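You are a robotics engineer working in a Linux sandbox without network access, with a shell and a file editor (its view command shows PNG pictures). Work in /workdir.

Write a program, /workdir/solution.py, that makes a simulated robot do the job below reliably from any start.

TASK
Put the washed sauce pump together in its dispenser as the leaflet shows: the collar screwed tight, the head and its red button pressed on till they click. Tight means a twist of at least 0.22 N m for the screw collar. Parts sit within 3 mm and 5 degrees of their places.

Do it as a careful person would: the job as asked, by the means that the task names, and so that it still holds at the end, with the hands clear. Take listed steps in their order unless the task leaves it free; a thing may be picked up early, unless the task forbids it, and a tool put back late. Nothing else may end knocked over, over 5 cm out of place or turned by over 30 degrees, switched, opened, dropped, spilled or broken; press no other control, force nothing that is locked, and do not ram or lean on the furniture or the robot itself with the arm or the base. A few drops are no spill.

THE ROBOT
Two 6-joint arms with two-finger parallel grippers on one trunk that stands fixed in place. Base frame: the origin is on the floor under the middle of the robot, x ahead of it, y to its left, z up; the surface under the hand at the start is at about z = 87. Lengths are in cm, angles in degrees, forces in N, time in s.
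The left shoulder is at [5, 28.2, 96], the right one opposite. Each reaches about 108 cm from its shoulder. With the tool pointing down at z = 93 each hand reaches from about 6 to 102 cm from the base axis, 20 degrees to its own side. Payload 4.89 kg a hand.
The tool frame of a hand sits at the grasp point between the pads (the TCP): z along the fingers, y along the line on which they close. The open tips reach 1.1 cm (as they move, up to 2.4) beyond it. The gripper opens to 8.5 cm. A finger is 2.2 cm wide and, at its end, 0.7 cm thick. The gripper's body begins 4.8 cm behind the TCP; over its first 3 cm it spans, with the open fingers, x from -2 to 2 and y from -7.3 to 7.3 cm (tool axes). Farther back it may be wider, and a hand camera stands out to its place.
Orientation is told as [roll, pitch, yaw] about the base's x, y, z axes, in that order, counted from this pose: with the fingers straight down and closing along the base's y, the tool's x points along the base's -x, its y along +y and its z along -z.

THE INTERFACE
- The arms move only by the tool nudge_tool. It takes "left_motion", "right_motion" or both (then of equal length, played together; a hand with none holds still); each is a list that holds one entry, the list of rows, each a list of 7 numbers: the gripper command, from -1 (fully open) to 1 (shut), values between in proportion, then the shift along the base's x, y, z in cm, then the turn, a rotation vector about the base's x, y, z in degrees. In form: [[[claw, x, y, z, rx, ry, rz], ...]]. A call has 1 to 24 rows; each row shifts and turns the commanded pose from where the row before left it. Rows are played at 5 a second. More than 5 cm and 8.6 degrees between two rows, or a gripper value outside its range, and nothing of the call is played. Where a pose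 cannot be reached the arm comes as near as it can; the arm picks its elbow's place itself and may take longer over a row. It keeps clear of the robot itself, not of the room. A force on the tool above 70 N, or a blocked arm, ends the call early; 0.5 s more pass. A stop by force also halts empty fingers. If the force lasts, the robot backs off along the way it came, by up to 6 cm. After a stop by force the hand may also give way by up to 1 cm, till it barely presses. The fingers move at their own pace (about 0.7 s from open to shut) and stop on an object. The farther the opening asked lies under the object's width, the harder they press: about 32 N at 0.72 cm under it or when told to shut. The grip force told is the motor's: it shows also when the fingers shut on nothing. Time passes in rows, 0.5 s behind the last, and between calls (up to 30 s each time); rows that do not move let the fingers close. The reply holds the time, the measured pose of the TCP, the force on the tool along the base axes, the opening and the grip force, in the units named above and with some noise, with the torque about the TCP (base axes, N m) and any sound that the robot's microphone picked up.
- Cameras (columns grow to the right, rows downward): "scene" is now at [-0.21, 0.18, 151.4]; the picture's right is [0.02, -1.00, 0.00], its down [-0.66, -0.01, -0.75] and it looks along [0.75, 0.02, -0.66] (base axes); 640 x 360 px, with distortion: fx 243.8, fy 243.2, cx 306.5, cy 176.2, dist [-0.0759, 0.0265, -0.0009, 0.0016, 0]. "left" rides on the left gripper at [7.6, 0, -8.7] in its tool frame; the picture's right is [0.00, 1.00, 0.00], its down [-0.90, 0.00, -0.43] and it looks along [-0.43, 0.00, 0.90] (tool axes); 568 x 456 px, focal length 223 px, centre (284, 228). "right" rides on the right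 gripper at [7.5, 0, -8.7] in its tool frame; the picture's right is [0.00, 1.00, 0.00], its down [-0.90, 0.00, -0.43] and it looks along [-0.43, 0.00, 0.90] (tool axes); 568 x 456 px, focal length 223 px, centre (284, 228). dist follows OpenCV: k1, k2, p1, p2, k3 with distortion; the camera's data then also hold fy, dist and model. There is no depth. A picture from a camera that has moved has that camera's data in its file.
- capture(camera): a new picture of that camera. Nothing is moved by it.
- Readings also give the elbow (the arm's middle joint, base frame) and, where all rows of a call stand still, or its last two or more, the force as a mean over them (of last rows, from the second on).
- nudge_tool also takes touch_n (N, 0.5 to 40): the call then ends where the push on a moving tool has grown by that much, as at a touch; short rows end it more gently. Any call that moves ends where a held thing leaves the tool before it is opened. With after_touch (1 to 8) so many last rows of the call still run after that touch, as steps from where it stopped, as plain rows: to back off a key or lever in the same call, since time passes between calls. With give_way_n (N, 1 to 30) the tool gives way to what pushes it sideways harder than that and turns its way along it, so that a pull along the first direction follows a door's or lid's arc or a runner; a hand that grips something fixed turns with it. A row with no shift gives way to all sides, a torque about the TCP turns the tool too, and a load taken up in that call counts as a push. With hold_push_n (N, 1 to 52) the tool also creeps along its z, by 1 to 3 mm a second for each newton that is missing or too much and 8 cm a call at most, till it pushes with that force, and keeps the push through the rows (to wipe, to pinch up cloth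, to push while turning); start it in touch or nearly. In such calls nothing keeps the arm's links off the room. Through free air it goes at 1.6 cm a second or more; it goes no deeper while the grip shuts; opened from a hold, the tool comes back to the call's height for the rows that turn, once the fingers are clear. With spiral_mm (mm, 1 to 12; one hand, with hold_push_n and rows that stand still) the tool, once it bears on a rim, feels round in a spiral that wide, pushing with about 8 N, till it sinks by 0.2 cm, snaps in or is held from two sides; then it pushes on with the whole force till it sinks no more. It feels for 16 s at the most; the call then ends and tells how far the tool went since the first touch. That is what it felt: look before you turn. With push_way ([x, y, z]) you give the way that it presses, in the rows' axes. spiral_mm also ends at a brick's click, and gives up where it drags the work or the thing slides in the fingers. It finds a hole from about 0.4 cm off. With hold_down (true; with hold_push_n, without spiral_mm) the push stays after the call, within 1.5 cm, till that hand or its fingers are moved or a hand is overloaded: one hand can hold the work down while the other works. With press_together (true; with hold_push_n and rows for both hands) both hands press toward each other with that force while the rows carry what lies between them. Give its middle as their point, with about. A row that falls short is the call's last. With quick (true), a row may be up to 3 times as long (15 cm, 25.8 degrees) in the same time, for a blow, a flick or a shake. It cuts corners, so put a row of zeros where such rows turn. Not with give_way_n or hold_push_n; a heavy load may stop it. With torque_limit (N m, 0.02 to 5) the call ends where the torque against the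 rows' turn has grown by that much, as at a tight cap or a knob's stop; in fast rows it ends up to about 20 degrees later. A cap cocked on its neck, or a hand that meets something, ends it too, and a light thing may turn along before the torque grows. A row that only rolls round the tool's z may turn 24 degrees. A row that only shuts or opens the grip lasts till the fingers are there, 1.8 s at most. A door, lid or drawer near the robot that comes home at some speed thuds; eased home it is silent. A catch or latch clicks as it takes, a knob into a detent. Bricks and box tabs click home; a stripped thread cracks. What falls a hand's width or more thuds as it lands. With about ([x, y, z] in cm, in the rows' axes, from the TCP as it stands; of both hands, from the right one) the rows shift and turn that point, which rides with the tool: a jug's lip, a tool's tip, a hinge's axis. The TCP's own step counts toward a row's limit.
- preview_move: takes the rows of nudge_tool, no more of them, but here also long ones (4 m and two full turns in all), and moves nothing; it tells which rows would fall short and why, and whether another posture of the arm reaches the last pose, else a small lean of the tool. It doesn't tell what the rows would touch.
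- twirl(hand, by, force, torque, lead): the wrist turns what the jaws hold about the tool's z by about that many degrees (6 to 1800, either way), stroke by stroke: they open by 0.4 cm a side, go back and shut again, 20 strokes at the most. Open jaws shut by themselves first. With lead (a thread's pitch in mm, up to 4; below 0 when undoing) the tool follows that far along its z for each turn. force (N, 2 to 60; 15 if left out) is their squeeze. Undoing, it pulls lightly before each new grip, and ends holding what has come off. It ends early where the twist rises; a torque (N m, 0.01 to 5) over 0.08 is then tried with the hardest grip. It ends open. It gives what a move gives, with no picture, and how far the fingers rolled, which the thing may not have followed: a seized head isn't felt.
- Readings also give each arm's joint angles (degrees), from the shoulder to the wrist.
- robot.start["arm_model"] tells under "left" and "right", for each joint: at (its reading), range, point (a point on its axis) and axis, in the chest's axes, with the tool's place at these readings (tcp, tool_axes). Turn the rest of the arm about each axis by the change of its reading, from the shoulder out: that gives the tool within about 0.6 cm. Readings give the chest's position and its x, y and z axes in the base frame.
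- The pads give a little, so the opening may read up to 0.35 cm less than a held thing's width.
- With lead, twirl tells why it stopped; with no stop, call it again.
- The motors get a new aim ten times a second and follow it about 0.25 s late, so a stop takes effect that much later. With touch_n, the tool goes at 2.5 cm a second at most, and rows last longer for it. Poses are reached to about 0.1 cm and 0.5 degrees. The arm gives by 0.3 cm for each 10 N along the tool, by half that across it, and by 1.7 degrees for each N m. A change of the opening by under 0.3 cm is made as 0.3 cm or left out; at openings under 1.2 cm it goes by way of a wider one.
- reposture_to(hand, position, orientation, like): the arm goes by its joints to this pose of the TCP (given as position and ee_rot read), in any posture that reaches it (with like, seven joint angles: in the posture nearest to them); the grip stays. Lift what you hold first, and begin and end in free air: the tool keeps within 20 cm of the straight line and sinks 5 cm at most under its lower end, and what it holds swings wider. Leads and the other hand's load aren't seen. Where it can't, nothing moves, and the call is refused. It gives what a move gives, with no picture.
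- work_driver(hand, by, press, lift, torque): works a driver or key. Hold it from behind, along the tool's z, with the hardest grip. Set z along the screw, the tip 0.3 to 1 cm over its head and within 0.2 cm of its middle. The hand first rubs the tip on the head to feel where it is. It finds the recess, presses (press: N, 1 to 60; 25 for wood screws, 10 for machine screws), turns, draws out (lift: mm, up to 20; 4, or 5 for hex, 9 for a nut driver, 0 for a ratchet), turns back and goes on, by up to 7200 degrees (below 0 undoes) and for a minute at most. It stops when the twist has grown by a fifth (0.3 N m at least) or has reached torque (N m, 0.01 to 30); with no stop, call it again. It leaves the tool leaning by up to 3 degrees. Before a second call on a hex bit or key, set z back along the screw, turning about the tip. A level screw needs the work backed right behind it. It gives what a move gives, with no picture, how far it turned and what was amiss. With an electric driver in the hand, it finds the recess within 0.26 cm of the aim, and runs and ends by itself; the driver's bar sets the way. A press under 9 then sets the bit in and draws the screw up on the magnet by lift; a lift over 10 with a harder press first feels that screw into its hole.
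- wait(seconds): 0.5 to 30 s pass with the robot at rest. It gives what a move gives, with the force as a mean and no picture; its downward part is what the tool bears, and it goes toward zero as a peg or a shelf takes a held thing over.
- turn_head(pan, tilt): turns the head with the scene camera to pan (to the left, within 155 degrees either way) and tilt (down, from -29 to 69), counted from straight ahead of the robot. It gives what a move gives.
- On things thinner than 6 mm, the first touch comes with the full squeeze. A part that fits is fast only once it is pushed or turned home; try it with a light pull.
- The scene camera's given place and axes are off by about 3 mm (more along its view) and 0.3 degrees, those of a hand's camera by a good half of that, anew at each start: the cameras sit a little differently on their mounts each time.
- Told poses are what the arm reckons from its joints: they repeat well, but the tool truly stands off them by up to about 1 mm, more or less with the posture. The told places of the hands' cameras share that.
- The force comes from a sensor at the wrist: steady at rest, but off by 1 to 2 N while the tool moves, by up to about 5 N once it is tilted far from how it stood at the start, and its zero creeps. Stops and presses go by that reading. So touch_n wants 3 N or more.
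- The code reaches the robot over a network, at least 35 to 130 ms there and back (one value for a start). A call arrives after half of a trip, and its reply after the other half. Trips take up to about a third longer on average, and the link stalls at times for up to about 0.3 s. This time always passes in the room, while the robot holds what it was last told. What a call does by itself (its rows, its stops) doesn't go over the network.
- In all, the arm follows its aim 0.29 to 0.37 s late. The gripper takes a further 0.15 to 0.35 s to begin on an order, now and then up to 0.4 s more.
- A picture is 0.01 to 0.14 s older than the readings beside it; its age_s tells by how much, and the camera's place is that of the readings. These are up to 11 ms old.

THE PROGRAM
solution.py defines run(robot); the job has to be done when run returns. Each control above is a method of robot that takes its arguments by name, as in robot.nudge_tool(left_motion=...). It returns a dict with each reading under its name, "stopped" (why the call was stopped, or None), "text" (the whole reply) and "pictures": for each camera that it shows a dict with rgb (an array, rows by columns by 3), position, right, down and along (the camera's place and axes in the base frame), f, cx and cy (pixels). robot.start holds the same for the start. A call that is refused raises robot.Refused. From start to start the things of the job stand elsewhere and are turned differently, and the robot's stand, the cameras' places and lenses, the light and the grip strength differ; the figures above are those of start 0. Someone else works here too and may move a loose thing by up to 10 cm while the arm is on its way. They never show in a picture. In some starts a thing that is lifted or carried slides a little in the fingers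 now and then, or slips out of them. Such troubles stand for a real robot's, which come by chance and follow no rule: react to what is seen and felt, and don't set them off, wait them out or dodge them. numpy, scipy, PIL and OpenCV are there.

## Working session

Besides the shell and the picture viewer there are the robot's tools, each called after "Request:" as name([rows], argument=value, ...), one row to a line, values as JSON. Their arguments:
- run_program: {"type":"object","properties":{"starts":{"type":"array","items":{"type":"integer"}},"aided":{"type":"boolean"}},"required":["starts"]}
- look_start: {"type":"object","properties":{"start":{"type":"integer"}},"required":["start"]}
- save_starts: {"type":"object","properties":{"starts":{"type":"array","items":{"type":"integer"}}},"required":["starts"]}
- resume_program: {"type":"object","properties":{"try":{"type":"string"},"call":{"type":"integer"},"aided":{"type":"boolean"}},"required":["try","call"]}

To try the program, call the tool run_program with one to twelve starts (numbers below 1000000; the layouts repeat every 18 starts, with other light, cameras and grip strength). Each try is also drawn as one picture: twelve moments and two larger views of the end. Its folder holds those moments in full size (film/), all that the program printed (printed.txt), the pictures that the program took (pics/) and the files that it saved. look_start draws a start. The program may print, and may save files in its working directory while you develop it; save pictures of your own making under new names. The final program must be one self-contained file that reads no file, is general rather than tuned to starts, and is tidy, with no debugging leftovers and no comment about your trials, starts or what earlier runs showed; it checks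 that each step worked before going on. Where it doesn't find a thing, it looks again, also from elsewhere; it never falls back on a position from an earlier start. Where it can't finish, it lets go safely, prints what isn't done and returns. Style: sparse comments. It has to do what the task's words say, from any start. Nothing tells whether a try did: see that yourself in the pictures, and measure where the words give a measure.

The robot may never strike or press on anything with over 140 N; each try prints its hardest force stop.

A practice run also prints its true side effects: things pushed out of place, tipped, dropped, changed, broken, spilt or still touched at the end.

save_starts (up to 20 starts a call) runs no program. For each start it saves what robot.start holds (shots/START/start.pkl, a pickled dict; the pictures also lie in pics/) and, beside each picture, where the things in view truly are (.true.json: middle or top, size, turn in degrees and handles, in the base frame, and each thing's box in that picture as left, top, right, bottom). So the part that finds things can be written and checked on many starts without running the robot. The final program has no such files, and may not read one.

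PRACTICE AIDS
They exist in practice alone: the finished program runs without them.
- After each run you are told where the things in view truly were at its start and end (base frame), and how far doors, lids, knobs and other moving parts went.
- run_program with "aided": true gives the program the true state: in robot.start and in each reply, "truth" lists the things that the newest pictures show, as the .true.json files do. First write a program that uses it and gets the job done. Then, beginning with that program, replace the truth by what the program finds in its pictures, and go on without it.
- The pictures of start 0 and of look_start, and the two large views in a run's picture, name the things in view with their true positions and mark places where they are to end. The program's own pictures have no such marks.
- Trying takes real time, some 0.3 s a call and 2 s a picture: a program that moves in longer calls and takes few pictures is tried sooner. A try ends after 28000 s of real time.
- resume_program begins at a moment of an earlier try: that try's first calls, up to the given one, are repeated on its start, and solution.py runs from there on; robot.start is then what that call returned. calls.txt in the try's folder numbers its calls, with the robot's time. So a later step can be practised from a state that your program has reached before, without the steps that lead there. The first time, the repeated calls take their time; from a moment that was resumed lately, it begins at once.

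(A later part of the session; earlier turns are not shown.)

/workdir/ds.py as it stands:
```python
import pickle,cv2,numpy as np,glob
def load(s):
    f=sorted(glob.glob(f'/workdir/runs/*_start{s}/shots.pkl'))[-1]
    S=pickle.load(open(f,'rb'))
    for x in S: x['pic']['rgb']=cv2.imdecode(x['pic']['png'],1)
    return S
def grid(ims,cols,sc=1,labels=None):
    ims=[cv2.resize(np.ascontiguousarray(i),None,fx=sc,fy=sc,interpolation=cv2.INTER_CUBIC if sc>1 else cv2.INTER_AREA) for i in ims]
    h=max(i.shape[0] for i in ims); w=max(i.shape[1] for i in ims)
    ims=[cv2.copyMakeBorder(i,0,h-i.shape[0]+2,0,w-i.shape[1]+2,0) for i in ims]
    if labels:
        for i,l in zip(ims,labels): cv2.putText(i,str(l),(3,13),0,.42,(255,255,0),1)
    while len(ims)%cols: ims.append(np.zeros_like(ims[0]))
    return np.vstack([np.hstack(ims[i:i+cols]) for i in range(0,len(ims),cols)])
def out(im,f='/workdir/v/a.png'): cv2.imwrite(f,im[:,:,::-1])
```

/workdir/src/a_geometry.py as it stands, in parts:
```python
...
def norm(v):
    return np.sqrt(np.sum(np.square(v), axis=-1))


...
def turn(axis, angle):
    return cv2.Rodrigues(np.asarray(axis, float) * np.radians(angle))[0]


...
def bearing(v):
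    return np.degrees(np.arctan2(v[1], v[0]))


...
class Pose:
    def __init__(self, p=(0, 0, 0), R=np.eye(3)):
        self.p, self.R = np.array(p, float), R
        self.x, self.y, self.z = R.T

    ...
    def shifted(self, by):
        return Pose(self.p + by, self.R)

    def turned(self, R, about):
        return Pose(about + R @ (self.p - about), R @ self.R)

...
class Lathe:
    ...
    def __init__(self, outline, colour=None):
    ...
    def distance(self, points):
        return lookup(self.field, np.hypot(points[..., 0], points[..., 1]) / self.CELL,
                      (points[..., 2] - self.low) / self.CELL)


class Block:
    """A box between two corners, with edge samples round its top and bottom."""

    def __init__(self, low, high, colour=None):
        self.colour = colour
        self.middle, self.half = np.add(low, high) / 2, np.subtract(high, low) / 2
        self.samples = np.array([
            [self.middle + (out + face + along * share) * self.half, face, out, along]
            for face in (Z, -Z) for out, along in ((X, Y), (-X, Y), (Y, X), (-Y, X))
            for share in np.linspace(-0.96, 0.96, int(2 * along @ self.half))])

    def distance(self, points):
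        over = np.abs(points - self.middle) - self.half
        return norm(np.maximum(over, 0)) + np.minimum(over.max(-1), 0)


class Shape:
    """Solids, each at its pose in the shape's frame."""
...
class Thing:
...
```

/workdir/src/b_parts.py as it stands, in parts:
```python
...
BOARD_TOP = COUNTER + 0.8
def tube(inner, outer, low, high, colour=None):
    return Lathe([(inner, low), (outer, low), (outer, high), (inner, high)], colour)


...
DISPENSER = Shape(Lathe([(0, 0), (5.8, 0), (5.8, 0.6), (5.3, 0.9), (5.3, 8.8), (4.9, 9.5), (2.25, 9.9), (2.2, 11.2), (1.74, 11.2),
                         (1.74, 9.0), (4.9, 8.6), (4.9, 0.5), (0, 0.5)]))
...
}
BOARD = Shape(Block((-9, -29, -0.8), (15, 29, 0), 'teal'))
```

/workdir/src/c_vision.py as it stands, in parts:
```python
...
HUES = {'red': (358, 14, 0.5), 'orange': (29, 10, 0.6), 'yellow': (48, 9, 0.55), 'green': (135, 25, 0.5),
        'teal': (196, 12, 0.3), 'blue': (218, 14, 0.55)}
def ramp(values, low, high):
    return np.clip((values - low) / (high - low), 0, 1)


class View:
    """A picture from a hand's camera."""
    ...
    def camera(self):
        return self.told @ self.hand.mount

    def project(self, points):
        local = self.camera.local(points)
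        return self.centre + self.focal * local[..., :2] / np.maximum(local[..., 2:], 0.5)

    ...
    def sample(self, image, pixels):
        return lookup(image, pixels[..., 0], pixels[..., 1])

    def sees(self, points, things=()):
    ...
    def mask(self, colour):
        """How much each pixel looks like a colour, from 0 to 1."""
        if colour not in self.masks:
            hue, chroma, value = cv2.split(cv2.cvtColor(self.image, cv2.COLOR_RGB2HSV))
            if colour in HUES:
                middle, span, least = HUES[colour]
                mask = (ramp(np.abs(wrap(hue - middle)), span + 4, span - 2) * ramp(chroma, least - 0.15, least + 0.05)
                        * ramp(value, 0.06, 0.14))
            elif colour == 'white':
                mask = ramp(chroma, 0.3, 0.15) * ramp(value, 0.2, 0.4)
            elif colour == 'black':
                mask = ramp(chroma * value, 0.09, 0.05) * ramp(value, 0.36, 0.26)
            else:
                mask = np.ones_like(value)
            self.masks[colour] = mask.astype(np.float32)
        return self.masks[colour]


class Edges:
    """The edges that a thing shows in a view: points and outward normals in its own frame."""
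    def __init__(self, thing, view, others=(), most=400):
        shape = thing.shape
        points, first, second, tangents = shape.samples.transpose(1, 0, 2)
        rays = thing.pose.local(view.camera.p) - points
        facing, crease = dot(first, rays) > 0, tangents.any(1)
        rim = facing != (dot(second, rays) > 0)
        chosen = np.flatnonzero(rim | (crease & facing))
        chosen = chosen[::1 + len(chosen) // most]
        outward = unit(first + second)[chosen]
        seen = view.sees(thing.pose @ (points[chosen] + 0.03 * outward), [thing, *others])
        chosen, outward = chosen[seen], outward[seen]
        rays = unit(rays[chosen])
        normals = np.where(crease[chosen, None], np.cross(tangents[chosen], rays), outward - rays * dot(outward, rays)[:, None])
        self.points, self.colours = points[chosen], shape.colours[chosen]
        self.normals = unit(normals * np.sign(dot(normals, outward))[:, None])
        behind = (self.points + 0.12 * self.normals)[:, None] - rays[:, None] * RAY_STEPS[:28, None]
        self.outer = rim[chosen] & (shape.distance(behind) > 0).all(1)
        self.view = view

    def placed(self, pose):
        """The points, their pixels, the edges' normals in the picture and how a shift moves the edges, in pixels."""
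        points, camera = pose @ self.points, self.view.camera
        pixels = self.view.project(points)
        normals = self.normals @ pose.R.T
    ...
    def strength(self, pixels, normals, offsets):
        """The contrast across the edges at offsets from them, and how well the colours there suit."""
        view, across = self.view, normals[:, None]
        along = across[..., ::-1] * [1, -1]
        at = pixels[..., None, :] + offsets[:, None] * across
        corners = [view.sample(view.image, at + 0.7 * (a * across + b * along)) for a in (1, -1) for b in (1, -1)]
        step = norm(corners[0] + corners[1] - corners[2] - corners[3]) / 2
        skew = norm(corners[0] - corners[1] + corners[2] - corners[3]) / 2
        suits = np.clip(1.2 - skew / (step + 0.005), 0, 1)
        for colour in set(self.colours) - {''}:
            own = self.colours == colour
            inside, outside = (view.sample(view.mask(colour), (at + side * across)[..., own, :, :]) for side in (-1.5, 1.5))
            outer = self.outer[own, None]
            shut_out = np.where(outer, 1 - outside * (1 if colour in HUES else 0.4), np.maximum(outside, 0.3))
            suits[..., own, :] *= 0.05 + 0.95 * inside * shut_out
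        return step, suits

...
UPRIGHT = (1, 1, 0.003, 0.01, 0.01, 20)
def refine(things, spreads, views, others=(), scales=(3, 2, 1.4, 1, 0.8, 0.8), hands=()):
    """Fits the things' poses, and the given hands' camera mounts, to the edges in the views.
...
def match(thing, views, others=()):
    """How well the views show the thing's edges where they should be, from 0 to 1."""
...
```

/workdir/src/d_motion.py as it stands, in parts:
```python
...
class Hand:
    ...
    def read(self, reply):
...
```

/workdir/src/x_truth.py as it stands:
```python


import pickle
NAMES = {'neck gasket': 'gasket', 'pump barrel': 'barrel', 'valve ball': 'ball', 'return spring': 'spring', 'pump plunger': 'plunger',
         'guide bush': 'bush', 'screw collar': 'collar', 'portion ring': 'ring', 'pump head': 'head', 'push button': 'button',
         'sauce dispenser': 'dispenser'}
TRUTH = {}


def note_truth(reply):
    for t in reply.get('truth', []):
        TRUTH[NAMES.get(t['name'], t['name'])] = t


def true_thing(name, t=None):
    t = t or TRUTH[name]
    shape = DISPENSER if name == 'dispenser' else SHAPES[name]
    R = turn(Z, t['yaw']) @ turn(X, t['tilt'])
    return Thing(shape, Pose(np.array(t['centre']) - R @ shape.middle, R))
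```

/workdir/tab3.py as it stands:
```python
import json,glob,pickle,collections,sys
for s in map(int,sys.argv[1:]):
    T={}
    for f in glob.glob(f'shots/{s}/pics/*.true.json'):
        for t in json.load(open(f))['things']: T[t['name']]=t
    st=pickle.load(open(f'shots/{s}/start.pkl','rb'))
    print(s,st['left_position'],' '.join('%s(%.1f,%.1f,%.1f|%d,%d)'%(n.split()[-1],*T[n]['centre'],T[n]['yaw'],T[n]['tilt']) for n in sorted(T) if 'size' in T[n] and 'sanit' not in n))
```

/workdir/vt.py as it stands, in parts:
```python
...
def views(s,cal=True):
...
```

View /workdir/start0/pics/000_scene.png

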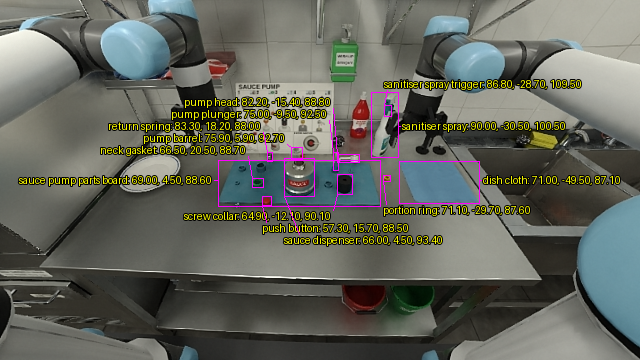

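```bash
cd /workdir && python3 tab3.py 0 1 2 3 4 5 6 7 8 9 10 11 12 13 14 15 16 17 | cut -c1-330; ls runs | tail -40
```

```text
0 [49.95, 25.45, 118.42] bush(83.4,4.6,87.9|83,0) gasket(66.5,20.5,88.7|-90,0) ring(71.1,-29.7,87.6|-162,0) barrel(75.9,5.9,92.7|170,0) head(82.2,-15.4,88.8|86,29) plunger(75.0,-9.5,92.5|-90,0) button(57.3,15.7,88.5|-125,0) spring(83.3,18.2,88.0|93,90) dispenser(66.0,4.5,93.4|-90,0) board(69.0,4.5,88.6|-90,0) collar(64.9,-12.1,9
1 [45.23, 14.16, 121.09] bush(70.4,-9.9,88.7|-169,0) gasket(56.5,15.5,88.7|-90,0) ring(74.5,-27.1,87.6|-102,0) barrel(65.0,15.5,92.7|-90,0) head(65.0,-23.7,89.7|-90,0) plunger(65.0,-14.5,92.5|-90,0) button(46.3,1.6,88.2|103,25) spring(73.4,22.9,88.0|90,90) dispenser(56.0,-0.5,93.4|-90,0) board(59.0,-0.5,88.6|-90,0) collar(56.5,-
2 [54.35, 13.82, 115.05] bush(68.5,-13.3,88.7|129,0) gasket(56.5,5.5,88.7|-90,0) ring(72.4,-37.0,87.6|149,0) barrel(65.0,5.5,92.7|-90,0) head(65.0,-33.7,89.7|-90,0) plunger(65.0,-24.5,92.5|-90,0) button(71.5,0.3,88.3|-21,28) spring(51.8,14.0,90.0|-130,0) dispenser(56.0,-10.5,93.4|-90,0) leaflet(86.4,0.9,100.3|-94,0) board(59.0,-
3 [53.08, 18.04, 116.69] bush(73.4,-17.5,87.9|66,0) gasket(56.5,15.5,88.7|-90,0) ring(68.4,-33.7,87.6|-86,0) barrel(64.1,12.4,92.7|-35,0) head(57.8,-22.4,89.3|89,0) plunger(65.0,-14.5,92.5|-90,0) button(50.5,9.5,88.5|-90,0) spring(61.2,23.6,90.0|113,0) dispenser(56.0,-0.5,93.4|-90,0) leaflet(87.2,8.2,100.3|-92,0) board(59.0,-0.5
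4 [44.72, 15.55, 124.11] bush(67.5,0.9,88.7|-171,0) gasket(56.5,15.5,88.7|-90,0) ring(61.8,-33.5,87.6|-119,0) barrel(65.0,15.5,92.7|-90,0) head(52.5,-20.7,89.3|-40,0) plunger(65.0,-14.5,92.5|-90,0) button(46.4,-4.6,88.3|179,26) spring(69.1,23.7,90.0|105,0) dispenser(56.0,-0.5,93.4|-90,0) board(59.0,-0.5,88.6|-90,0) collar(70.0,-
5 [46.16, 11.07, 116.37] bush(89.9,-7.6,87.9|-78,180) gasket(71.5,5.5,88.7|-90,0) ring(66.4,-34.9,88.4|-177,0) barrel(77.7,2.9,92.7|-99,0) head(80.0,-33.7,89.7|-90,0) plunger(80.0,-24.5,92.5|-90,0) button(62.6,-0.9,88.5|-119,0) spring(59.7,5.8,88.0|-90,90) dispenser(71.0,-10.5,93.4|-90,0) collar(68.4,-28.6,90.1|82,0) ball(63.3,1
6 [50.83, 23.58, 115.76] bush(82.1,-10.6,88.3|98,52) gasket(66.5,20.5,88.7|-90,0) ring(57.7,-25.2,88.1|108,29) barrel(75.0,20.5,92.7|-90,0) head(57.9,-14.0,89.3|165,0) plunger(75.0,-9.5,92.5|-90,0) button(60.5,14.5,88.5|-90,0) spring(69.2,29.2,90.0|93,0) dispenser(66.0,4.5,93.4|-90,0) board(69.0,4.5,88.6|-90,0) collar(77.0,9.3,9
7 [46.54, 8.91, 116.45] bush(69.5,-5.1,88.7|-18,0) gasket(56.5,5.5,88.7|-90,0) ring(71.5,-36.5,88.2|13,36) barrel(63.2,2.8,92.7|105,0) head(49.4,-22.7,89.3|103,0) plunger(65.0,-24.5,92.5|-90,0) button(46.5,-5.2,88.3|62,28) spring(48.9,2.5,90.0|-112,0) dispenser(56.0,-10.5,93.4|-90,0) board(59.0,-10.5,88.6|-90,0) collar(74.8,-29.
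8 [37.82, 8.7, 123.73] bush(70.5,-20.2,88.7|75,0) gasket(56.5,15.5,88.7|-90,0) ring(67.9,-33.6,87.6|-86,0) barrel(65.8,8.4,92.7|-79,0) head(53.3,-18.0,89.3|-22,0) plunger(65.0,-14.5,92.5|-90,0) button(46.2,-2.1,88.2|156,23) spring(68.7,13.6,90.0|174,0) dispenser(56.0,-0.5,93.4|-90,0) board(59.0,-0.5,88.6|-90,0) collar(70.4,-9.8,
9 [54.7, 27.2, 116.76] bush(69.8,2.0,88.7|-91,0) gasket(56.5,20.5,88.7|-90,0) ring(62.5,-29.2,87.6|-136,0) barrel(65.0,20.5,92.7|-90,0) head(47.9,-10.9,89.3|84,0) plunger(65.0,-9.5,92.5|-90,0) button(48.9,17.1,88.5|158,0) spring(69.7,17.8,90.0|6,0) dispenser(56.0,4.5,93.4|-90,0) leaflet(84.5,14.7,100.3|-87,0) board(59.0,4.5,88.6
10 [37.59, 9.62, 124.82] bush(76.7,-2.9,88.7|59,0) gasket(66.5,5.5,88.7|-90,0) ring(66.5,-36.7,88.4|-90,0) barrel(75.0,5.5,92.7|-90,0) head(79.3,-34.5,89.3|-35,0) plunger(75.0,-24.5,92.5|-90,0) button(60.5,-0.5,88.5|-90,0) spring(61.7,7.6,90.0|170,0) dispenser(66.0,-10.5,93.4|-90,0) collar(77.8,-11.1,90.1|-129,0) ball(68.2,11.6,
11 [44.73, 15.75, 124.61] bush(79.6,-17.1,87.9|10,0) gasket(61.5,15.5,88.7|-90,0) ring(70.6,-34.0,87.6|-32,0) barrel(68.3,12.5,92.7|-32,0) head(74.9,-23.2,89.2|-4,6) plunger(70.0,-14.5,92.5|-90,0) button(54.1,8.4,88.5|14,0) spring(55.8,17.9,90.0|-143,0) dispenser(61.0,-0.5,93.4|-90,0) board(64.0,-0.5,88.6|-90,0) collar(61.5,-19.
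12 [55.48, 22.25, 116.07] bush(67.7,-4.5,88.7|23,0) gasket(56.5,20.5,88.7|-90,0) ring(63.3,-29.7,87.6|45,0) barrel(65.0,20.5,92.7|-90,0) head(47.1,-10.1,89.3|126,0) plunger(65.0,-9.5,92.5|-90,0) button(66.7,14.0,88.5|-132,0) spring(62.3,29.5,90.0|-164,0) dispenser(56.0,4.5,93.4|-90,0) leaflet(84.7,15.2,100.3|-84,0) board(59.0,4.
13 [50.03, 25.32, 124.19] bush(80.0,-1.6,88.7|-99,0) gasket(66.5,25.5,88.7|-90,0) ring(74.6,-28.4,87.6|-16,0) barrel(75.0,25.5,92.7|-90,0) head(83.4,-12.6,88.5|75,0) plunger(75.0,-4.5,92.5|-90,0) button(60.5,19.5,88.5|-90,0) spring(79.3,36.1,90.0|-47,0) dispenser(66.0,9.5,93.4|-90,0) board(69.0,9.5,88.6|-90,0) collar(66.8,-1.5,9
14 [53.02, 18.25, 118.8] bush(73.9,-7.2,87.9|-15,0) gasket(56.5,15.5,88.7|-90,0) ring(62.2,-34.2,87.6|139,0) barrel(65.9,3.1,92.7|83,0) head(75.3,-24.5,88.8|9,7) plunger(65.0,-14.5,92.5|-90,0) button(53.8,9.1,88.5|44,0) spring(61.4,21.6,90.0|-147,0) dispenser(56.0,-0.5,93.4|-90,0) board(59.0,-0.5,88.6|-90,0) collar(57.4,-17.7,90
15 [52.6, 19.3, 116.73] bush(54.6,-9.7,88.7|-100,3) gasket(56.5,15.5,88.7|-90,0) ring(67.8,-33.1,87.6|-77,0) barrel(65.0,15.5,92.7|-90,0) head(66.6,-23.8,89.3|23,0) plunger(65.0,-14.5,92.5|-90,0) button(48.4,9.8,88.5|-107,0) spring(43.7,16.0,88.0|90,90) dispenser(56.0,-0.5,93.4|-90,0) leaflet(85.3,8.6,100.3|-89,0) board(59.0,-0.
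16 [45.41, 13.48, 121.57] bush(79.8,0.4,88.7|33,0) gasket(66.5,10.5,88.7|-90,0) ring(76.2,-37.3,87.6|14,0) barrel(75.0,10.5,92.7|-90,0) head(76.7,-27.9,89.3|28,0) plunger(75.0,-19.5,92.5|-90,0) button(57.6,5.2,88.5|165,0) spring(60.6,15.4,90.0|13,0) dispenser(66.0,-5.5,93.4|-90,0) board(69.0,-5.5,88.6|-90,0) collar(66.9,-20.9,90
17 [54.11, 14.68, 114.64] bush(61.5,-11.5,88.8|-90,0) gasket(61.5,15.5,88.7|-90,0) ring(70.3,-29.3,88.4|-48,0) barrel(69.9,12.0,92.7|-123,0) head(52.9,-15.8,89.3|-87,0) plunger(70.0,-14.5,92.5|-90,0) button(58.2,9.6,88.5|-174,0) spring(52.5,26.7,90.0|-121,0) dispenser(61.0,-0.5,93.4|-90,0) leaflet(89.5,8.6,100.3|-87,0) board(64.
002_start1
003_start2
005_start1
006_start1
007_start9
008_start2
009_start9
010_start9
011_start9
012_start9
013_start17
014_start5
014_start6
015_start0
015_start1
015_start11
015_start12
015_start13
015_start14
015_start15
015_start17
015_start2
015_start7
016_start3
017_start3
```

```bash
cd /workdir && python3 -c "
from vt import *
V,h=views(0)
out(grid([v.rgb for v in V[:18:]][0:9]+[V[10].rgb,V[13].rgb,V[16].rgb],4,.7))
"
```

```text
(no output)
```

View /workdir/v/a.png

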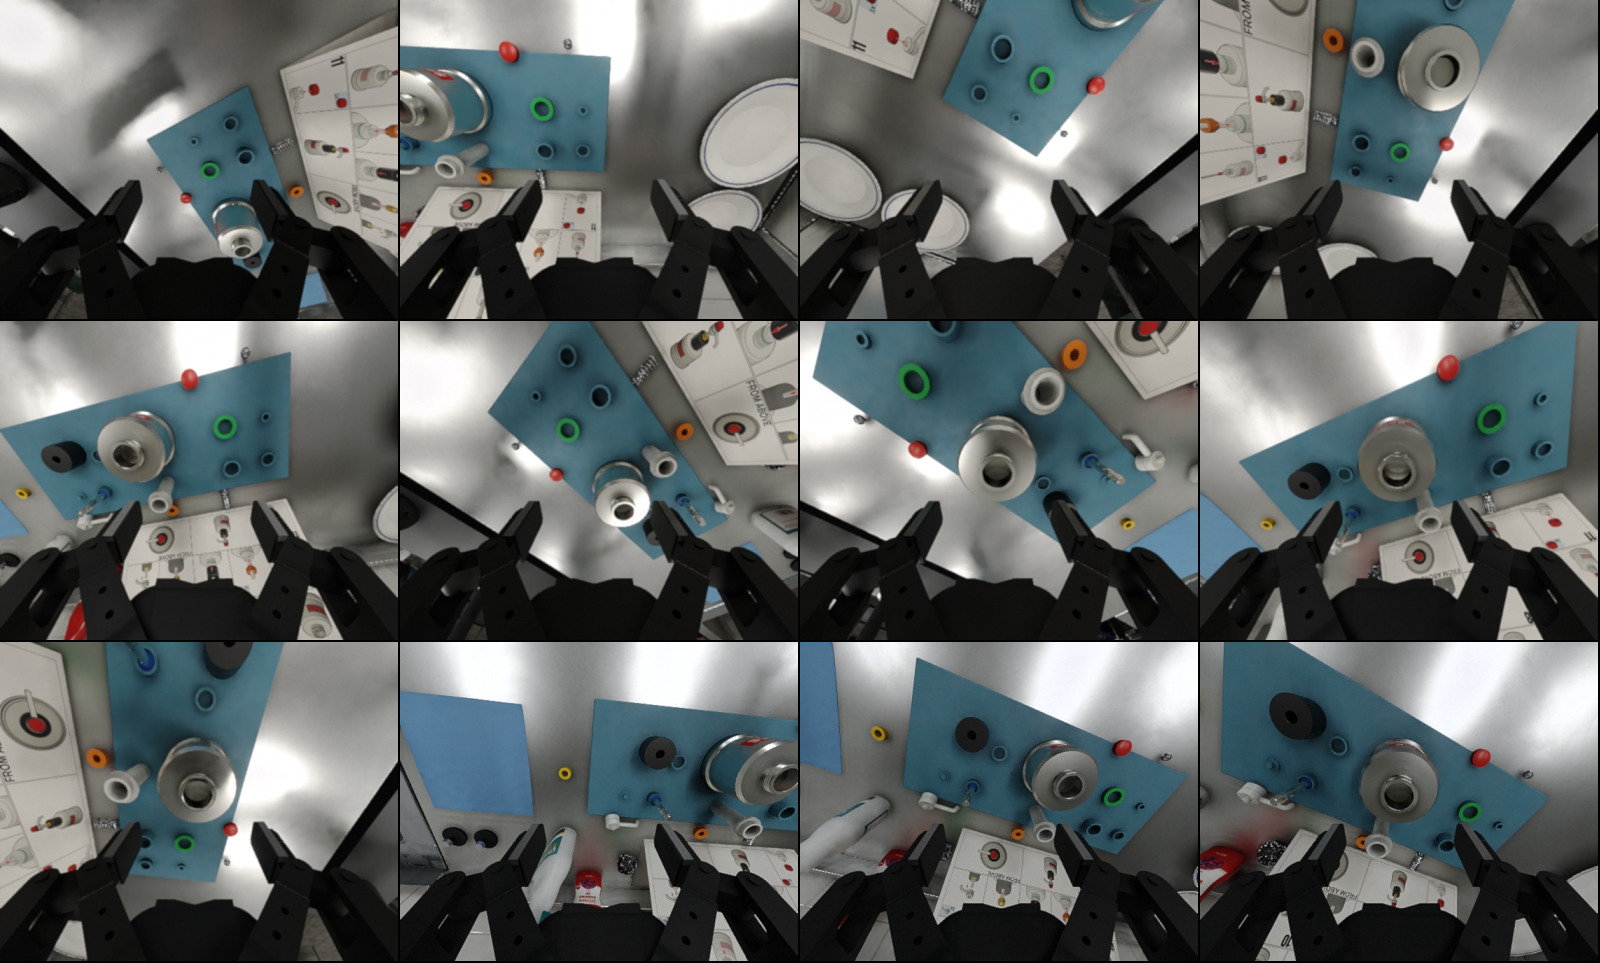

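```bash
cd /workdir && cat > tab4.py <<'E'
import json,glob,sys
N={'neck gasket': 'gasket', 'pump barrel': 'barrel', 'valve ball': 'ball', 'return spring': 'spring', 'pump plunger': 'plunger','guide bush': 'bush', 'screw collar': 'collar', 'portion ring': 'ring', 'pump head': 'head', 'push button': 'button','sauce dispenser': 'dispenser'}
import os
for s in range(18):
    T={}
    for f in glob.glob(f'shots/{s}/**/*.true.json',recursive=True):
        j=json.load(open(f))
        for t in (j if isinstance(j,list) else j.get('things',j.get('truth',[]))):
            T[N.get(t['name'],t['name'])]=t
    if not T: print(s,'none'); continue
    d=T['dispenser']['centre']
    print(s,f"D({d[0]:.0f},{d[1]:.1f})",' '.join(f"{n[:4]}({T[n]['centre'][0]-d[0]:.1f},{T[n]['centre'][1]-d[1]:.1f},{T[n]['centre'][2]:.1f}|{T[n]['yaw']:.0f},{T[n]['tilt']:.0f})" for n in('barrel','ball','spring','bush','collar','ring','head','button') if n in T))
E
python3 tab4.py
```

```text
0 D(66,4.5) barr(9.9,1.4,92.7|170,0) ball(-10.4,21.3,87.8|91,0) spri(17.3,13.7,88.0|93,90) bush(17.4,0.1,87.9|83,0) coll(-1.1,-16.6,90.1|171,0) ring(5.1,-34.2,87.6|-162,0) head(16.2,-19.9,88.8|86,29) butt(-8.7,11.2,88.5|-125,0)
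1 D(56,-0.5) barr(9.0,16.0,92.7|-90,0) ball(-5.7,14.5,88.6|-154,0) spri(17.4,23.4,88.0|90,90) bush(14.4,-9.4,88.7|-169,0) coll(0.5,-18.8,90.1|-90,0) ring(18.5,-26.6,87.6|-102,0) head(9.0,-23.2,89.7|-90,0) butt(-9.7,2.1,88.2|103,25)
2 D(56,-10.5) barr(9.0,16.0,92.7|-90,0) ball(13.7,26.0,88.6|-134,0) spri(-4.2,24.5,90.0|-130,0) bush(12.5,-2.8,88.7|129,0) coll(2.1,-17.1,90.1|-13,0) ring(16.4,-26.5,87.6|149,0) head(9.0,-23.2,89.7|-90,0) butt(15.5,10.8,88.3|-21,28)
3 D(56,-0.5) barr(8.1,12.9,92.7|-35,0) ball(-7.6,28.6,88.6|116,0) spri(5.2,24.1,90.0|113,0) bush(17.4,-17.0,87.9|66,0) coll(0.6,-11.5,90.1|116,0) ring(12.4,-33.2,87.6|-86,0) head(1.8,-21.9,89.3|89,0) butt(-5.5,10.0,88.5|-90,0)
4 D(56,-0.5) barr(9.0,16.0,92.7|-90,0) ball(5.8,23.9,88.6|90,0) spri(13.1,24.2,90.0|105,0) bush(11.5,1.4,88.7|-171,0) coll(14.0,-8.3,90.1|13,0) ring(5.8,-33.0,87.6|-119,0) head(-3.5,-20.2,89.3|-40,0) butt(-9.6,-4.1,88.3|179,26)
5 D(71,-10.5) barr(6.7,13.4,92.7|-99,0) ball(-7.7,25.0,88.6|-42,0) spri(-11.3,16.3,88.0|-90,90) bush(18.9,2.9,87.9|-78,180) coll(-2.6,-18.1,90.1|82,0) ring(-4.6,-24.4,88.4|-177,0) head(9.0,-23.2,89.7|-90,0) butt(-8.4,9.6,88.5|-119,0)
6 D(66,4.5) barr(9.0,16.0,92.7|-90,0) ball(15.9,19.1,87.8|-90,0) spri(3.2,24.7,90.0|93,0) bush(16.1,-15.1,88.3|98,52) coll(11.0,4.8,90.1|-97,0) ring(-8.3,-29.7,88.1|108,29) head(-8.1,-18.5,89.3|165,0) butt(-5.5,10.0,88.5|-90,0)
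7 D(56,-10.5) barr(7.2,13.3,92.7|105,0) ball(1.4,27.1,88.6|-31,0) spri(-7.1,13.0,90.0|-112,0) bush(13.5,5.4,88.7|-18,0) coll(18.8,-18.7,89.3|-168,0) ring(15.5,-26.0,88.2|13,36) head(-6.6,-12.2,89.3|103,0) butt(-9.5,5.3,88.3|62,28)
8 D(56,-0.5) barr(9.8,8.9,92.7|-79,0) ball(13.3,21.6,88.6|14,0) spri(12.7,14.1,90.0|174,0) bush(14.5,-19.7,88.7|75,0) coll(14.4,-9.3,90.1|86,0) ring(11.9,-33.1,87.6|-86,0) head(-2.7,-17.5,89.3|-22,0) butt(-9.8,-1.6,88.2|156,23)
9 D(56,4.5) barr(9.0,16.0,92.7|-90,0) ball(5.0,25.2,88.6|-9,0) spri(13.7,13.3,90.0|6,0) bush(13.8,-2.5,88.7|-91,0) coll(2.2,-20.6,90.1|-161,0) ring(6.5,-33.7,87.6|-136,0) head(-8.1,-15.4,89.3|84,0) butt(-7.1,12.6,88.5|158,0)
10 D(66,-10.5) barr(9.0,16.0,92.7|-90,0) ball(2.2,22.1,88.6|104,0) spri(-4.3,18.1,90.0|170,0) bush(10.7,7.6,88.7|59,0) coll(11.8,-0.6,90.1|-129,0) ring(0.5,-26.2,88.4|-90,0) head(13.3,-24.0,89.3|-35,0) butt(-5.5,10.0,88.5|-90,0)
11 D(61,-0.5) barr(7.3,13.0,92.7|-32,0) ball(-1.3,31.2,87.8|-53,0) spri(-5.2,18.4,90.0|-143,0) bush(18.6,-16.6,87.9|10,0) coll(0.5,-18.8,90.1|-90,0) ring(9.6,-33.5,87.6|-32,0) head(13.9,-22.7,89.2|-4,6) butt(-6.9,8.9,88.5|14,0)
12 D(56,4.5) barr(9.0,16.0,92.7|-90,0) ball(13.5,21.5,88.6|-163,0) spri(6.3,25.0,90.0|-164,0) bush(11.7,-9.0,88.7|23,0) coll(16.0,-16.6,89.9|-173,15) ring(7.3,-34.2,87.6|45,0) head(-8.9,-14.6,89.3|126,0) butt(10.7,9.5,88.5|-132,0)
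13 D(66,9.5) barr(9.0,16.0,92.7|-90,0) ball(18.7,18.8,87.8|62,142) spri(13.3,26.6,90.0|-47,0) bush(14.0,-11.1,88.7|-99,0) coll(0.8,-11.0,90.1|-20,0) ring(8.6,-37.9,87.6|-16,0) head(17.4,-22.1,88.5|75,0) butt(-5.5,10.0,88.5|-90,0)
14 D(56,-0.5) barr(9.9,3.6,92.7|83,0) ball(-8.6,20.3,88.6|163,0) spri(5.4,22.1,90.0|-147,0) bush(17.9,-6.7,87.9|-15,0) coll(1.4,-17.2,90.1|-173,0) ring(6.2,-33.7,87.6|139,0) head(19.3,-24.0,88.8|9,7) butt(-2.2,9.6,88.5|44,0)
15 D(56,-0.5) barr(9.0,16.0,92.7|-90,0) ball(13.7,24.9,88.6|146,0) spri(-12.3,16.5,88.0|90,90) bush(-1.4,-9.2,88.7|-100,3) coll(0.5,-18.8,90.1|-90,0) ring(11.8,-32.6,87.6|-77,0) head(10.6,-23.3,89.3|23,0) butt(-7.6,10.3,88.5|-107,0)
16 D(66,-5.5) barr(9.0,16.0,92.7|-90,0) ball(5.1,26.0,88.6|142,0) spri(-5.4,20.9,90.0|13,0) bush(13.8,5.9,88.7|33,0) coll(0.9,-15.4,90.1|44,0) ring(10.2,-31.8,87.6|14,0) head(10.7,-22.4,89.3|28,0) butt(-8.4,10.7,88.5|165,0)
17 D(61,-0.5) barr(8.9,12.5,92.7|-123,0) ball(7.9,20.6,88.6|99,0) spri(-8.5,27.2,90.0|-121,0) bush(0.5,-11.0,88.8|-90,0) coll(10.9,-1.9,90.1|-100,0) ring(9.3,-28.8,88.4|-48,0) head(-8.1,-15.3,89.3|-87,0) butt(-2.8,10.1,88.5|-174,0)
```

```bash
cd /workdir && cat > tab5.py <<'E'
import json,glob,sys,collections,numpy as np
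A=collections.defaultdict(list)
for s in range(18):
    T={}
    for f in glob.glob(f'shots/{s}/**/*.true.json',recursive=True):
        j=json.load(open(f))
        for t in (j if isinstance(j,list) else j.get('things',j.get('truth',[]))):
            T[t['name']]=t
    d=T['sauce dispenser']['centre']
    for n,t in T.items():
        if any(k in n for k in('spray','leaflet','cloth','board','dispenser')) and 'centre' in t: A[n].append([t['centre'][0]-d[0],t['centre'][1]-d[1],t['centre'][2],t.get('yaw',0),*t['size']])
for n,a in A.items():
    a=np.array(a); print(n,len(a),a.min(0).round(1),a.max(0).round(1))
print(T.keys())
print([t for n,t in T.items() if 'spray' in n or 'leaf' in n])
E
python3 tab5.py; ls shots/0 shots/0/pics; python3 -c "
import pickle,numpy as np
from ds import *
ims=[]
for s in (0,5,7,8,10,13):
    r=pickle.load(open(f'shots/{s}/start.pkl','rb')); ims+=[r['pictures'][k]['rgb'] for k in('left','right')]
out(grid(ims,4,.6))"
```

```text
shots/0:
pics
start.pkl

shots/0/pics:
000_left.json
000_left.png
000_left.true.json
000_right.json
000_right.png
000_right.true.json
000_scene.json
000_scene.png
000_scene.true.jsonTraceback (most recent call last):
  File "/workdir/tab5.py", line 11, in <module>
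    if any(k in n for k in('spray','leaflet','cloth','board','dispenser')) and 'centre' in t: A[n].append([t['centre'][0]-d[0],t['centre'][1]-d[1],t['centre'][2],t.get('yaw',0),*t['size']])
                                                                                                                                                                                  ~^^^^^^^^
KeyError: 'size'
```

View /workdir/v/a.png

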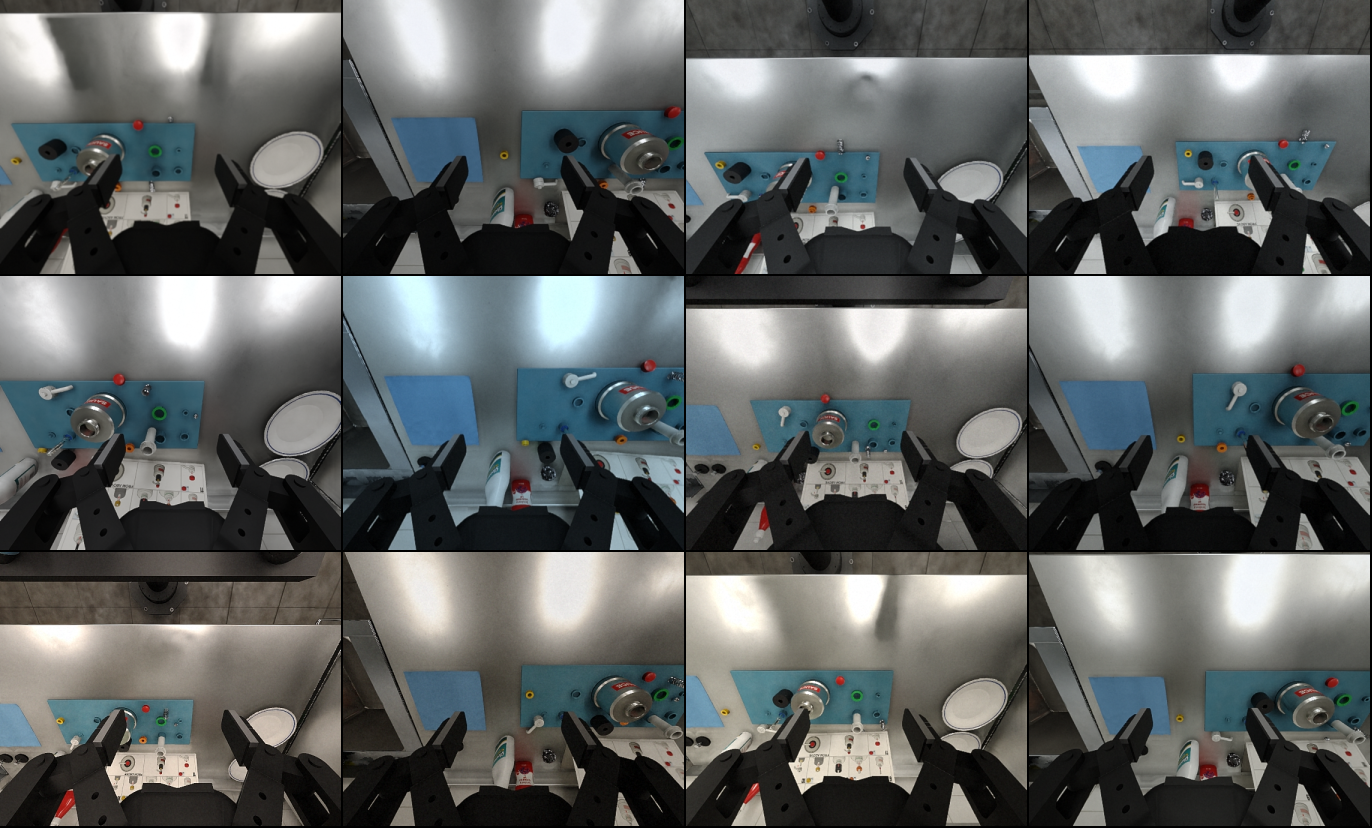

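```bash
cd /workdir && sed -i "s/,\*t\['size'\]\])/,*t.get('size',[0,0,0])])/" tab5.py && python3 tab5.py
```

```text
sanitiser spray trigger 13 [ 20.8 -33.2 109.5   0.    0.    0.    0. ] [ 20.8 -33.2 109.5   0.    0.    0.    0. ]
sauce dispenser 18 [  0.    0.   93.4 -90.   11.6  11.6  11.2] [  0.    0.   93.4 -90.   11.6  11.6  11.2]
dish cloth 9 [  5.  -54.   87.1   0.    0.    0.    0. ] [  5.  -54.   87.1   0.    0.    0.    0. ]
sanitiser spray 11 [ 24.  -35.  100.5 -30.   11.1   5.8  27. ] [ 24.  -35.  100.5 -30.   11.1   5.8  27. ]
sauce pump parts board 16 [  3.    0.   88.6 -90.   58.   24.    3.2] [  3.    0.   88.6 -90.   58.   24.    3.2]
striped glass cloth 6 [ 30.6  40.3 120.9   0.    0.    0.    0. ] [ 30.6  40.3 120.9   0.    0.    0.    0. ]
sauce pump leaflet 6 [ 28.5   8.7 100.3 -94.   42.   19.3  26.5] [ 31.2  11.4 100.3 -84.   42.   19.3  26.5]
dict_keys(['neck gasket', 'pump barrel', 'valve ball', 'return spring', 'pump plunger', 'guide bush', 'portion ring', 'screw collar', 'pump head', 'push button', 'sauce dispenser', 'sauce pump parts board', 'sauce pump leaflet', 'sanitiser spray trigger'])
[{'name': 'sauce pump leaflet', 'centre': [89.5, 8.6, 100.3], 'size': [42.0, 19.3, 26.5], 'yaw': -87.0, 'tilt': 0, 'foot_top_z': [87.0, 113.5], 'box': [105, 293, 373, 456]}, {'name': 'sanitiser spray trigger', 'centre': [81.8, -33.7, 109.5], 'handles': [[81.2, -33.4, 109.0]], 'moves': 'turns', 'axis': [-0.5, -0.87, 0.0], 'pivot': [82.2, -33.9, 111.8], 'now': -0.0, 'shut_open': [0.0, 20.0]}]
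```

```bash
cd /workdir && python3 - <<'E'
import re
a=open('src/a_geometry.py').read()
a=a.replace('''    def __init__(self, low, high, colour=None):
        self.colour = colour
        self.middle, self.half = np.add(low, high) / 2, np.subtract(high, low) / 2
        self.samples = np.array([
            [self.middle + (out + face + along * share) * self.half, face, out, along]
            for face in (Z, -Z) for out, along in ((X, Y), (-X, Y), (Y, X), (-Y, X))
            for share in np.linspace(-0.96, 0.96, int(2 * along @ self.half))])
''','''    def __init__(self, low, high, colour=None, bevel=(0, 0, 0)):
        self.colour = colour
        self.middle, self.half = np.add(low, high) / 2, np.subtract(high, low) / 2
        self.samples = np.array([
            [self.middle + (out + face + along * share) * (self.half - bevel), face, out, along]
            for face in (Z, -Z) for out, along in ((X, Y), (-X, Y), (Y, X), (-Y, X))
            for share in np.linspace(-0.96, 0.96, int(2 * along @ self.half))])
''')
open('src/a_geometry.py','w').write(a)
b=open('src/b_parts.py').read()
b=b.replace('''BOARD = Shape(Block((-9, -29, -0.8), (15, 29, 0), 'teal'))
''','''BOARD = Shape(Block((-9, -29, -0.8), (15, 29, 0), 'teal', bevel=(0.03, 0.03, 0.15)))
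SOCKETS = [Shape((tube(inner, outer, 0, height), Pose([x, y, 0]))) for x, y, inner, outer, height in (
    (9, 16, 1.45, 1.85, 2.4), (9, 24, 1.1, 1.52, 1.2), (0.5, 24, 0.5, 0.92, 0.8), (0.5, 16, 1.7, 2.1, 0.85),
    (9, -14, 1.15, 1.55, 1.6), (0.5, -11, 1.12, 1.52, 0.9), (9, -20.5, 0, 0.45, 1.2))]
SHEET = Shape((Block((0, -21, -0.1), (30, 21, 0), 'white'), Pose(R=turn(Y, -62))))
LEAFLET = Shape((Block((0, -21, -9), (30, 21, 0)), Pose(R=turn(Y, -62))))
# Bottles, shelves and plates, from the board.
KEEP_OUT = [Shape((Block((-5.6, -3, -1), (5.6, 3, 26.4)), Pose([24, -35, 0], turn(Z, -30)))),
            Shape(Block((25, -22, -1), (34, -12, 5))), Shape(Block((33, -32, -1), (42, -22, 24))),
            Shape(Block((12, -80, 58.5), (50, -23, 70))), Shape(Block((18.5, -23, 59.5), (50, 80, 70))),
            Shape(Block((19.5, 29, 29), (50, 70, 43))), Shape(Block((-12, 47, -1), (40, 75, 6)))]
''')
open('src/b_parts.py','w').write(b)

c=open('src/c_vision.py').read()
c=c.replace('''            else:
                mask = np.ones_like(value)
            self.masks[colour] = mask.astype(np.float32)
        return self.masks[colour]
''','''            else:
                mask = self.steel()
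            self.masks[colour] = mask.astype(np.float32)
        return self.masks[colour]

    def median(self, size, shrink=1):
        small = (np.clip(self.image[::shrink, ::shrink], 0, 1) * 255).astype(np.uint8)
        return cv2.resize(cv2.medianBlur(small, size), self.image.shape[1::-1]).astype(np.float32) / 255

    def steel(self):
        """Bare steel is grey and glints finely, or is a grey island in the board's blue."""
        def morph(image, operation, size):
            return cv2.morphologyEx(image, operation, cv2.getStructuringElement(cv2.MORPH_ELLIPSE, (size, size)))
        smooth = cv2.GaussianBlur(self.image, (0, 0), 0.7)
        blue = (smooth[..., 2] - smooth[..., 0]) / (smooth.max(2) + 0.03)
        local = self.median(9).mean(2)
        glints = ramp(np.abs(self.image.mean(2) - local) / (local + 0.25), 0.035, 0.09) * ramp(np.abs(blue), 0.36, 0.22)
        around = cv2.resize(morph(morph(blue[::2, ::2], cv2.MORPH_OPEN, 3), cv2.MORPH_CLOSE, 27), blue.shape[::-1])
        island = ramp(np.minimum(around, 0.4) - np.abs(blue), 0.06, 0.2)
        mask = morph(morph(np.maximum(glints, island), cv2.MORPH_CLOSE, 7), cv2.MORPH_OPEN, 5)
        return cv2.GaussianBlur(mask, (0, 0), 1)

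    def evidence(self, colour):
        """Where a small thing of this colour may be."""
        if colour not in ('white', 'black'):
            return self.mask(colour)
        return self.mask(colour) * ramp(norm(self.image - self.median(31, 2)), 0.05, 0.16)

    def beside(self, things):
        """The pixels that show neither the gripper nor these things."""
        free = self.free.copy()
        for thing in things:
            for solid, pose in thing.shape.pieces:
                points = thing.pose @ pose @ solid.samples[:, 0]
                points = points[self.camera.local(points)[:, 2] > 2]
                if len(points):
                    hull = cv2.convexHull(np.round(self.project(points)).astype(np.int32))
                    cv2.polylines(cv2.fillConvexPoly(free, hull, 0), [hull], True, 0, 4)
        return free
''')
c=c.replace('''        seen = view.sees(thing.pose @ (points[chosen] + 0.03 * outward), [thing, *others])
        chosen, outward = chosen[seen], outward[seen]
''','''        if others is not None:
            seen = view.sees(thing.pose @ (points[chosen] + 0.03 * outward), [thing, *others])
            chosen, outward = chosen[seen], outward[seen]
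''')
c=c.replace('''        self.outer = rim[chosen] & (shape.distance(behind) > 0).all(1)
        self.view = view
''','''        self.outer = rim[chosen] & (shape.distance(behind) > 0).all(1)
        self.view, self.image = view, view.image
        if 'steel' in shape.colours:
            self.image = 0.2 * view.mask('steel')[..., None]
            self.points, self.colours, self.normals, self.outer = (
                values[self.outer] for values in (self.points, self.colours, self.normals, self.outer))
''')
c=c.replace("view.sample(view.image, at + 0.7","view.sample(self.image, at + 0.7")
c=c.replace("(1 if colour in HUES else 0.4)","(0.4 if colour in ('white', 'black') else 1)")
c+='''

def sweep(thing, views, reach, step, yaws=(0,)):
    """The level shift and turn, on a grid, at which a large thing's outline shows best."""
    grid = np.arange(-reach, reach + step / 2, step)
    shifts = np.array([(x, y, 0) for x in grid for y in grid])
    scores = np.zeros((len(yaws), len(shifts)))
    for view in views:
        edge = Edges(thing, view, None, 200)
        colour = edge.colours[0]
        image = view.image if colour in ('', 'white') else 0.1 * view.mask(colour)[..., None]
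        image = cv2.GaussianBlur(image, (0, 0), 1.0).reshape(*image.shape)
        for score, yaw in zip(scores, yaws):
            pose = thing.pose.turned(turn(Z, yaw), thing.pose.p)
            points, normals = pose @ edge.points[edge.outer], edge.normals[edge.outer] @ pose.R.T
            inner, outer = (view.project(points + shifts[:, None] + side * step * normals) for side in (-0.7, 0.7))
            contrast = view.sample(image, inner) - view.sample(image, outer)
            contrast = norm(contrast) if colour == '' else contrast.reshape(*inner.shape[:2], -1)[..., 0]
            score += (np.clip(contrast, -0.1, 0.1) * view.sample(view.free, inner) * view.sample(view.free, outer)).sum(1)
    yaw, shift = np.unravel_index(scores.argmax(), scores.shape)
    return thing.pose.turned(turn(Z, yaws[yaw]), thing.pose.p).shifted(shifts[shift])


def vote(colour, size, points, views, others, count):
    """Of a grid of points 0.25 cm apart, those where the views agree on a spot of this colour and radius."""
    total, seen = np.zeros((2, *points.shape[:2]), np.float32)
    for view in views:
        pixels, free = view.project(points), view.beside(others)
        total += view.sample(view.evidence(colour) * free, pixels)
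        seen += view.sample(free, pixels)
    share = (total / (seen + 1)) ** 2
    spots = cv2.GaussianBlur(share, (0, 0), 2 * size) - 0.7 * cv2.GaussianBlur(share, (0, 0), 6 * size)
    peaks = (spots == ndimage.maximum_filter(spots, 9)) & (spots > 0.02)
    best = np.argsort(-spots[peaks])[:count]
    return points[peaks][best], spots[peaks][best]
'''
open('src/c_vision.py','w').write(c)
E
cat > t4.py <<'E'
from vt import *
for s in range(20):
    try: r=pickle.load(open(f'shots/{s}/start.pkl','rb'))
    except FileNotFoundError: continue
    class R: start=r
    hands=[Hand(R,k) for k in('left','right')]
    V=[View(r['pictures'][h.side],h) for h in hands]
    import json
    d=[t for k in('left','right') for t in (lambda j:j if isinstance(j,list) else j.get('things',j.get('truth')))(json.load(open(f'shots/{s}/pics/000_{k}.true.json'))) if t['name']=='sauce dispenser']
    t0=time.time()
    b=Thing(BOARD,Pose([62,0,BOARD_TOP]))
    b.pose=sweep(b,V,24,1.2,np.arange(-20,21,4))
    refine([b],[UPRIGHT],V,scales=(6,4,3,2,1.4,1))
    di=Thing(DISPENSER,b.pose.shifted([3,-4,0]))
    di.pose=sweep(di,V,10,.5)
    sh=Thing(SHEET,b.pose@Pose([20,10,-.8]))
    sh.pose=sweep(sh,V,5,.6,np.arange(-9,10,3))
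    print(s,b.pose.p-(d[0]['centre'] if d else 0),round(bearing(b.pose.x),1),round(match(b,V),2),di.pose.p-b.pose.p,sh.pose.p-b.pose.p,round(bearing(sh.pose.x)),round(time.time()-t0,1))
E
python3 t4.py
```

```text
0 [-0.22 -0.09 -5.6 ] 0.0 0.43 [0. 0. 0.] [21.   7.4 -0.8] 0 0.5
1 [ 0.07 -0.04 -5.6 ] -0.2 0.62 [ 0.  -0.5  0. ] [21.03  7.95 -0.8 ] 0 0.5
2 [ 0.12 -0.03 -5.6 ] -0.2 0.6 [0. 0. 0.] [21.03 12.13 -0.8 ] -3 0.4
3 [-0.03  0.27 -5.6 ] -0.2 0.55 [0. 0. 0.] [22.23  8.54 -0.8 ] 0 0.5
4 [-0.17 -0.26 -5.6 ] 0.4 0.35 [0. 0. 0.] [20.94  9.32 -0.8 ] 3 0.5
5 [ 0.27  0.26 -5.6 ] -0.1 0.52 [ -6. -11.   0.] [22.21  7.97 -0.8 ] 3 0.4
6 [ 0.18  0.04 -5.6 ] -0.0 0.68 [-0.5  0.   0. ] [19.21 11.59 -0.8 ] 0 0.5
7 [ 0.09 -0.04 -5.6 ] -0.4 0.56 [-0.5  0.   0. ] [21.07 11.46 -0.8 ] -6 0.4
8 [ 0.04  0.1  -5.6 ] -0.0 0.49 [0. 0. 0.] [20.4   8.59 -0.8 ] 0 0.4
9 [ 0.24  0.11 -5.6 ] 0.1 0.51 [0. 0. 0.] [19.18  9.84 -0.8 ] 3 0.3
10 [ 0.24  0.32 -5.6 ] 0.0 0.67 [6.5 6.  0. ] [21.59 11.62 -0.8 ] 0 0.4
11 [ 0.18  0.04 -5.6 ] -0.3 0.51 [0. 0. 0.] [21.05 10.3  -0.8 ] -3 0.4
12 [-0.1  -0.19 -5.6 ] -0.2 0.61 [ 0.  -0.5  0. ] [19.23  9.75 -0.8 ] 6 0.5
13 [ 0.21 -0.11 -5.6 ] -0.0 0.68 [-0.5  0.   0. ] [20.41  8.59 -0.8 ] 3 0.4
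14 [ 0.17 -0.11 -5.6 ] 0.0 0.73 [ 0. -0.  0.] [22.2 10.4 -0.8] 0 0.5
15 [-0.21  0.03 -5.6 ] -0.3 0.57 [ 0.  -0.5  0. ] [19.86  9.09 -0.8 ] 0 0.5
16 [ 0.12  0.05 -5.6 ] -0.2 0.63 [0. 0. 0.] [22.83 12.74 -0.8 ] 0 0.5
17 [ 0.12  0.19 -5.6 ] -0.1 0.48 [-0.5 -0.   0. ] [19.22  8.56 -0.8 ] 3 0.4
18 [ 0.24 -0.07 -5.6 ] -0.2 0.59 [-0.5  0.   0. ] [15.64  6.71 -0.8 ] 0 0.4
19 [ 0.   -0.01 -5.6 ] -0.3 0.6 [ 0.  -0.5  0. ] [20.46  7.29 -0.8 ] 0 0.4
```

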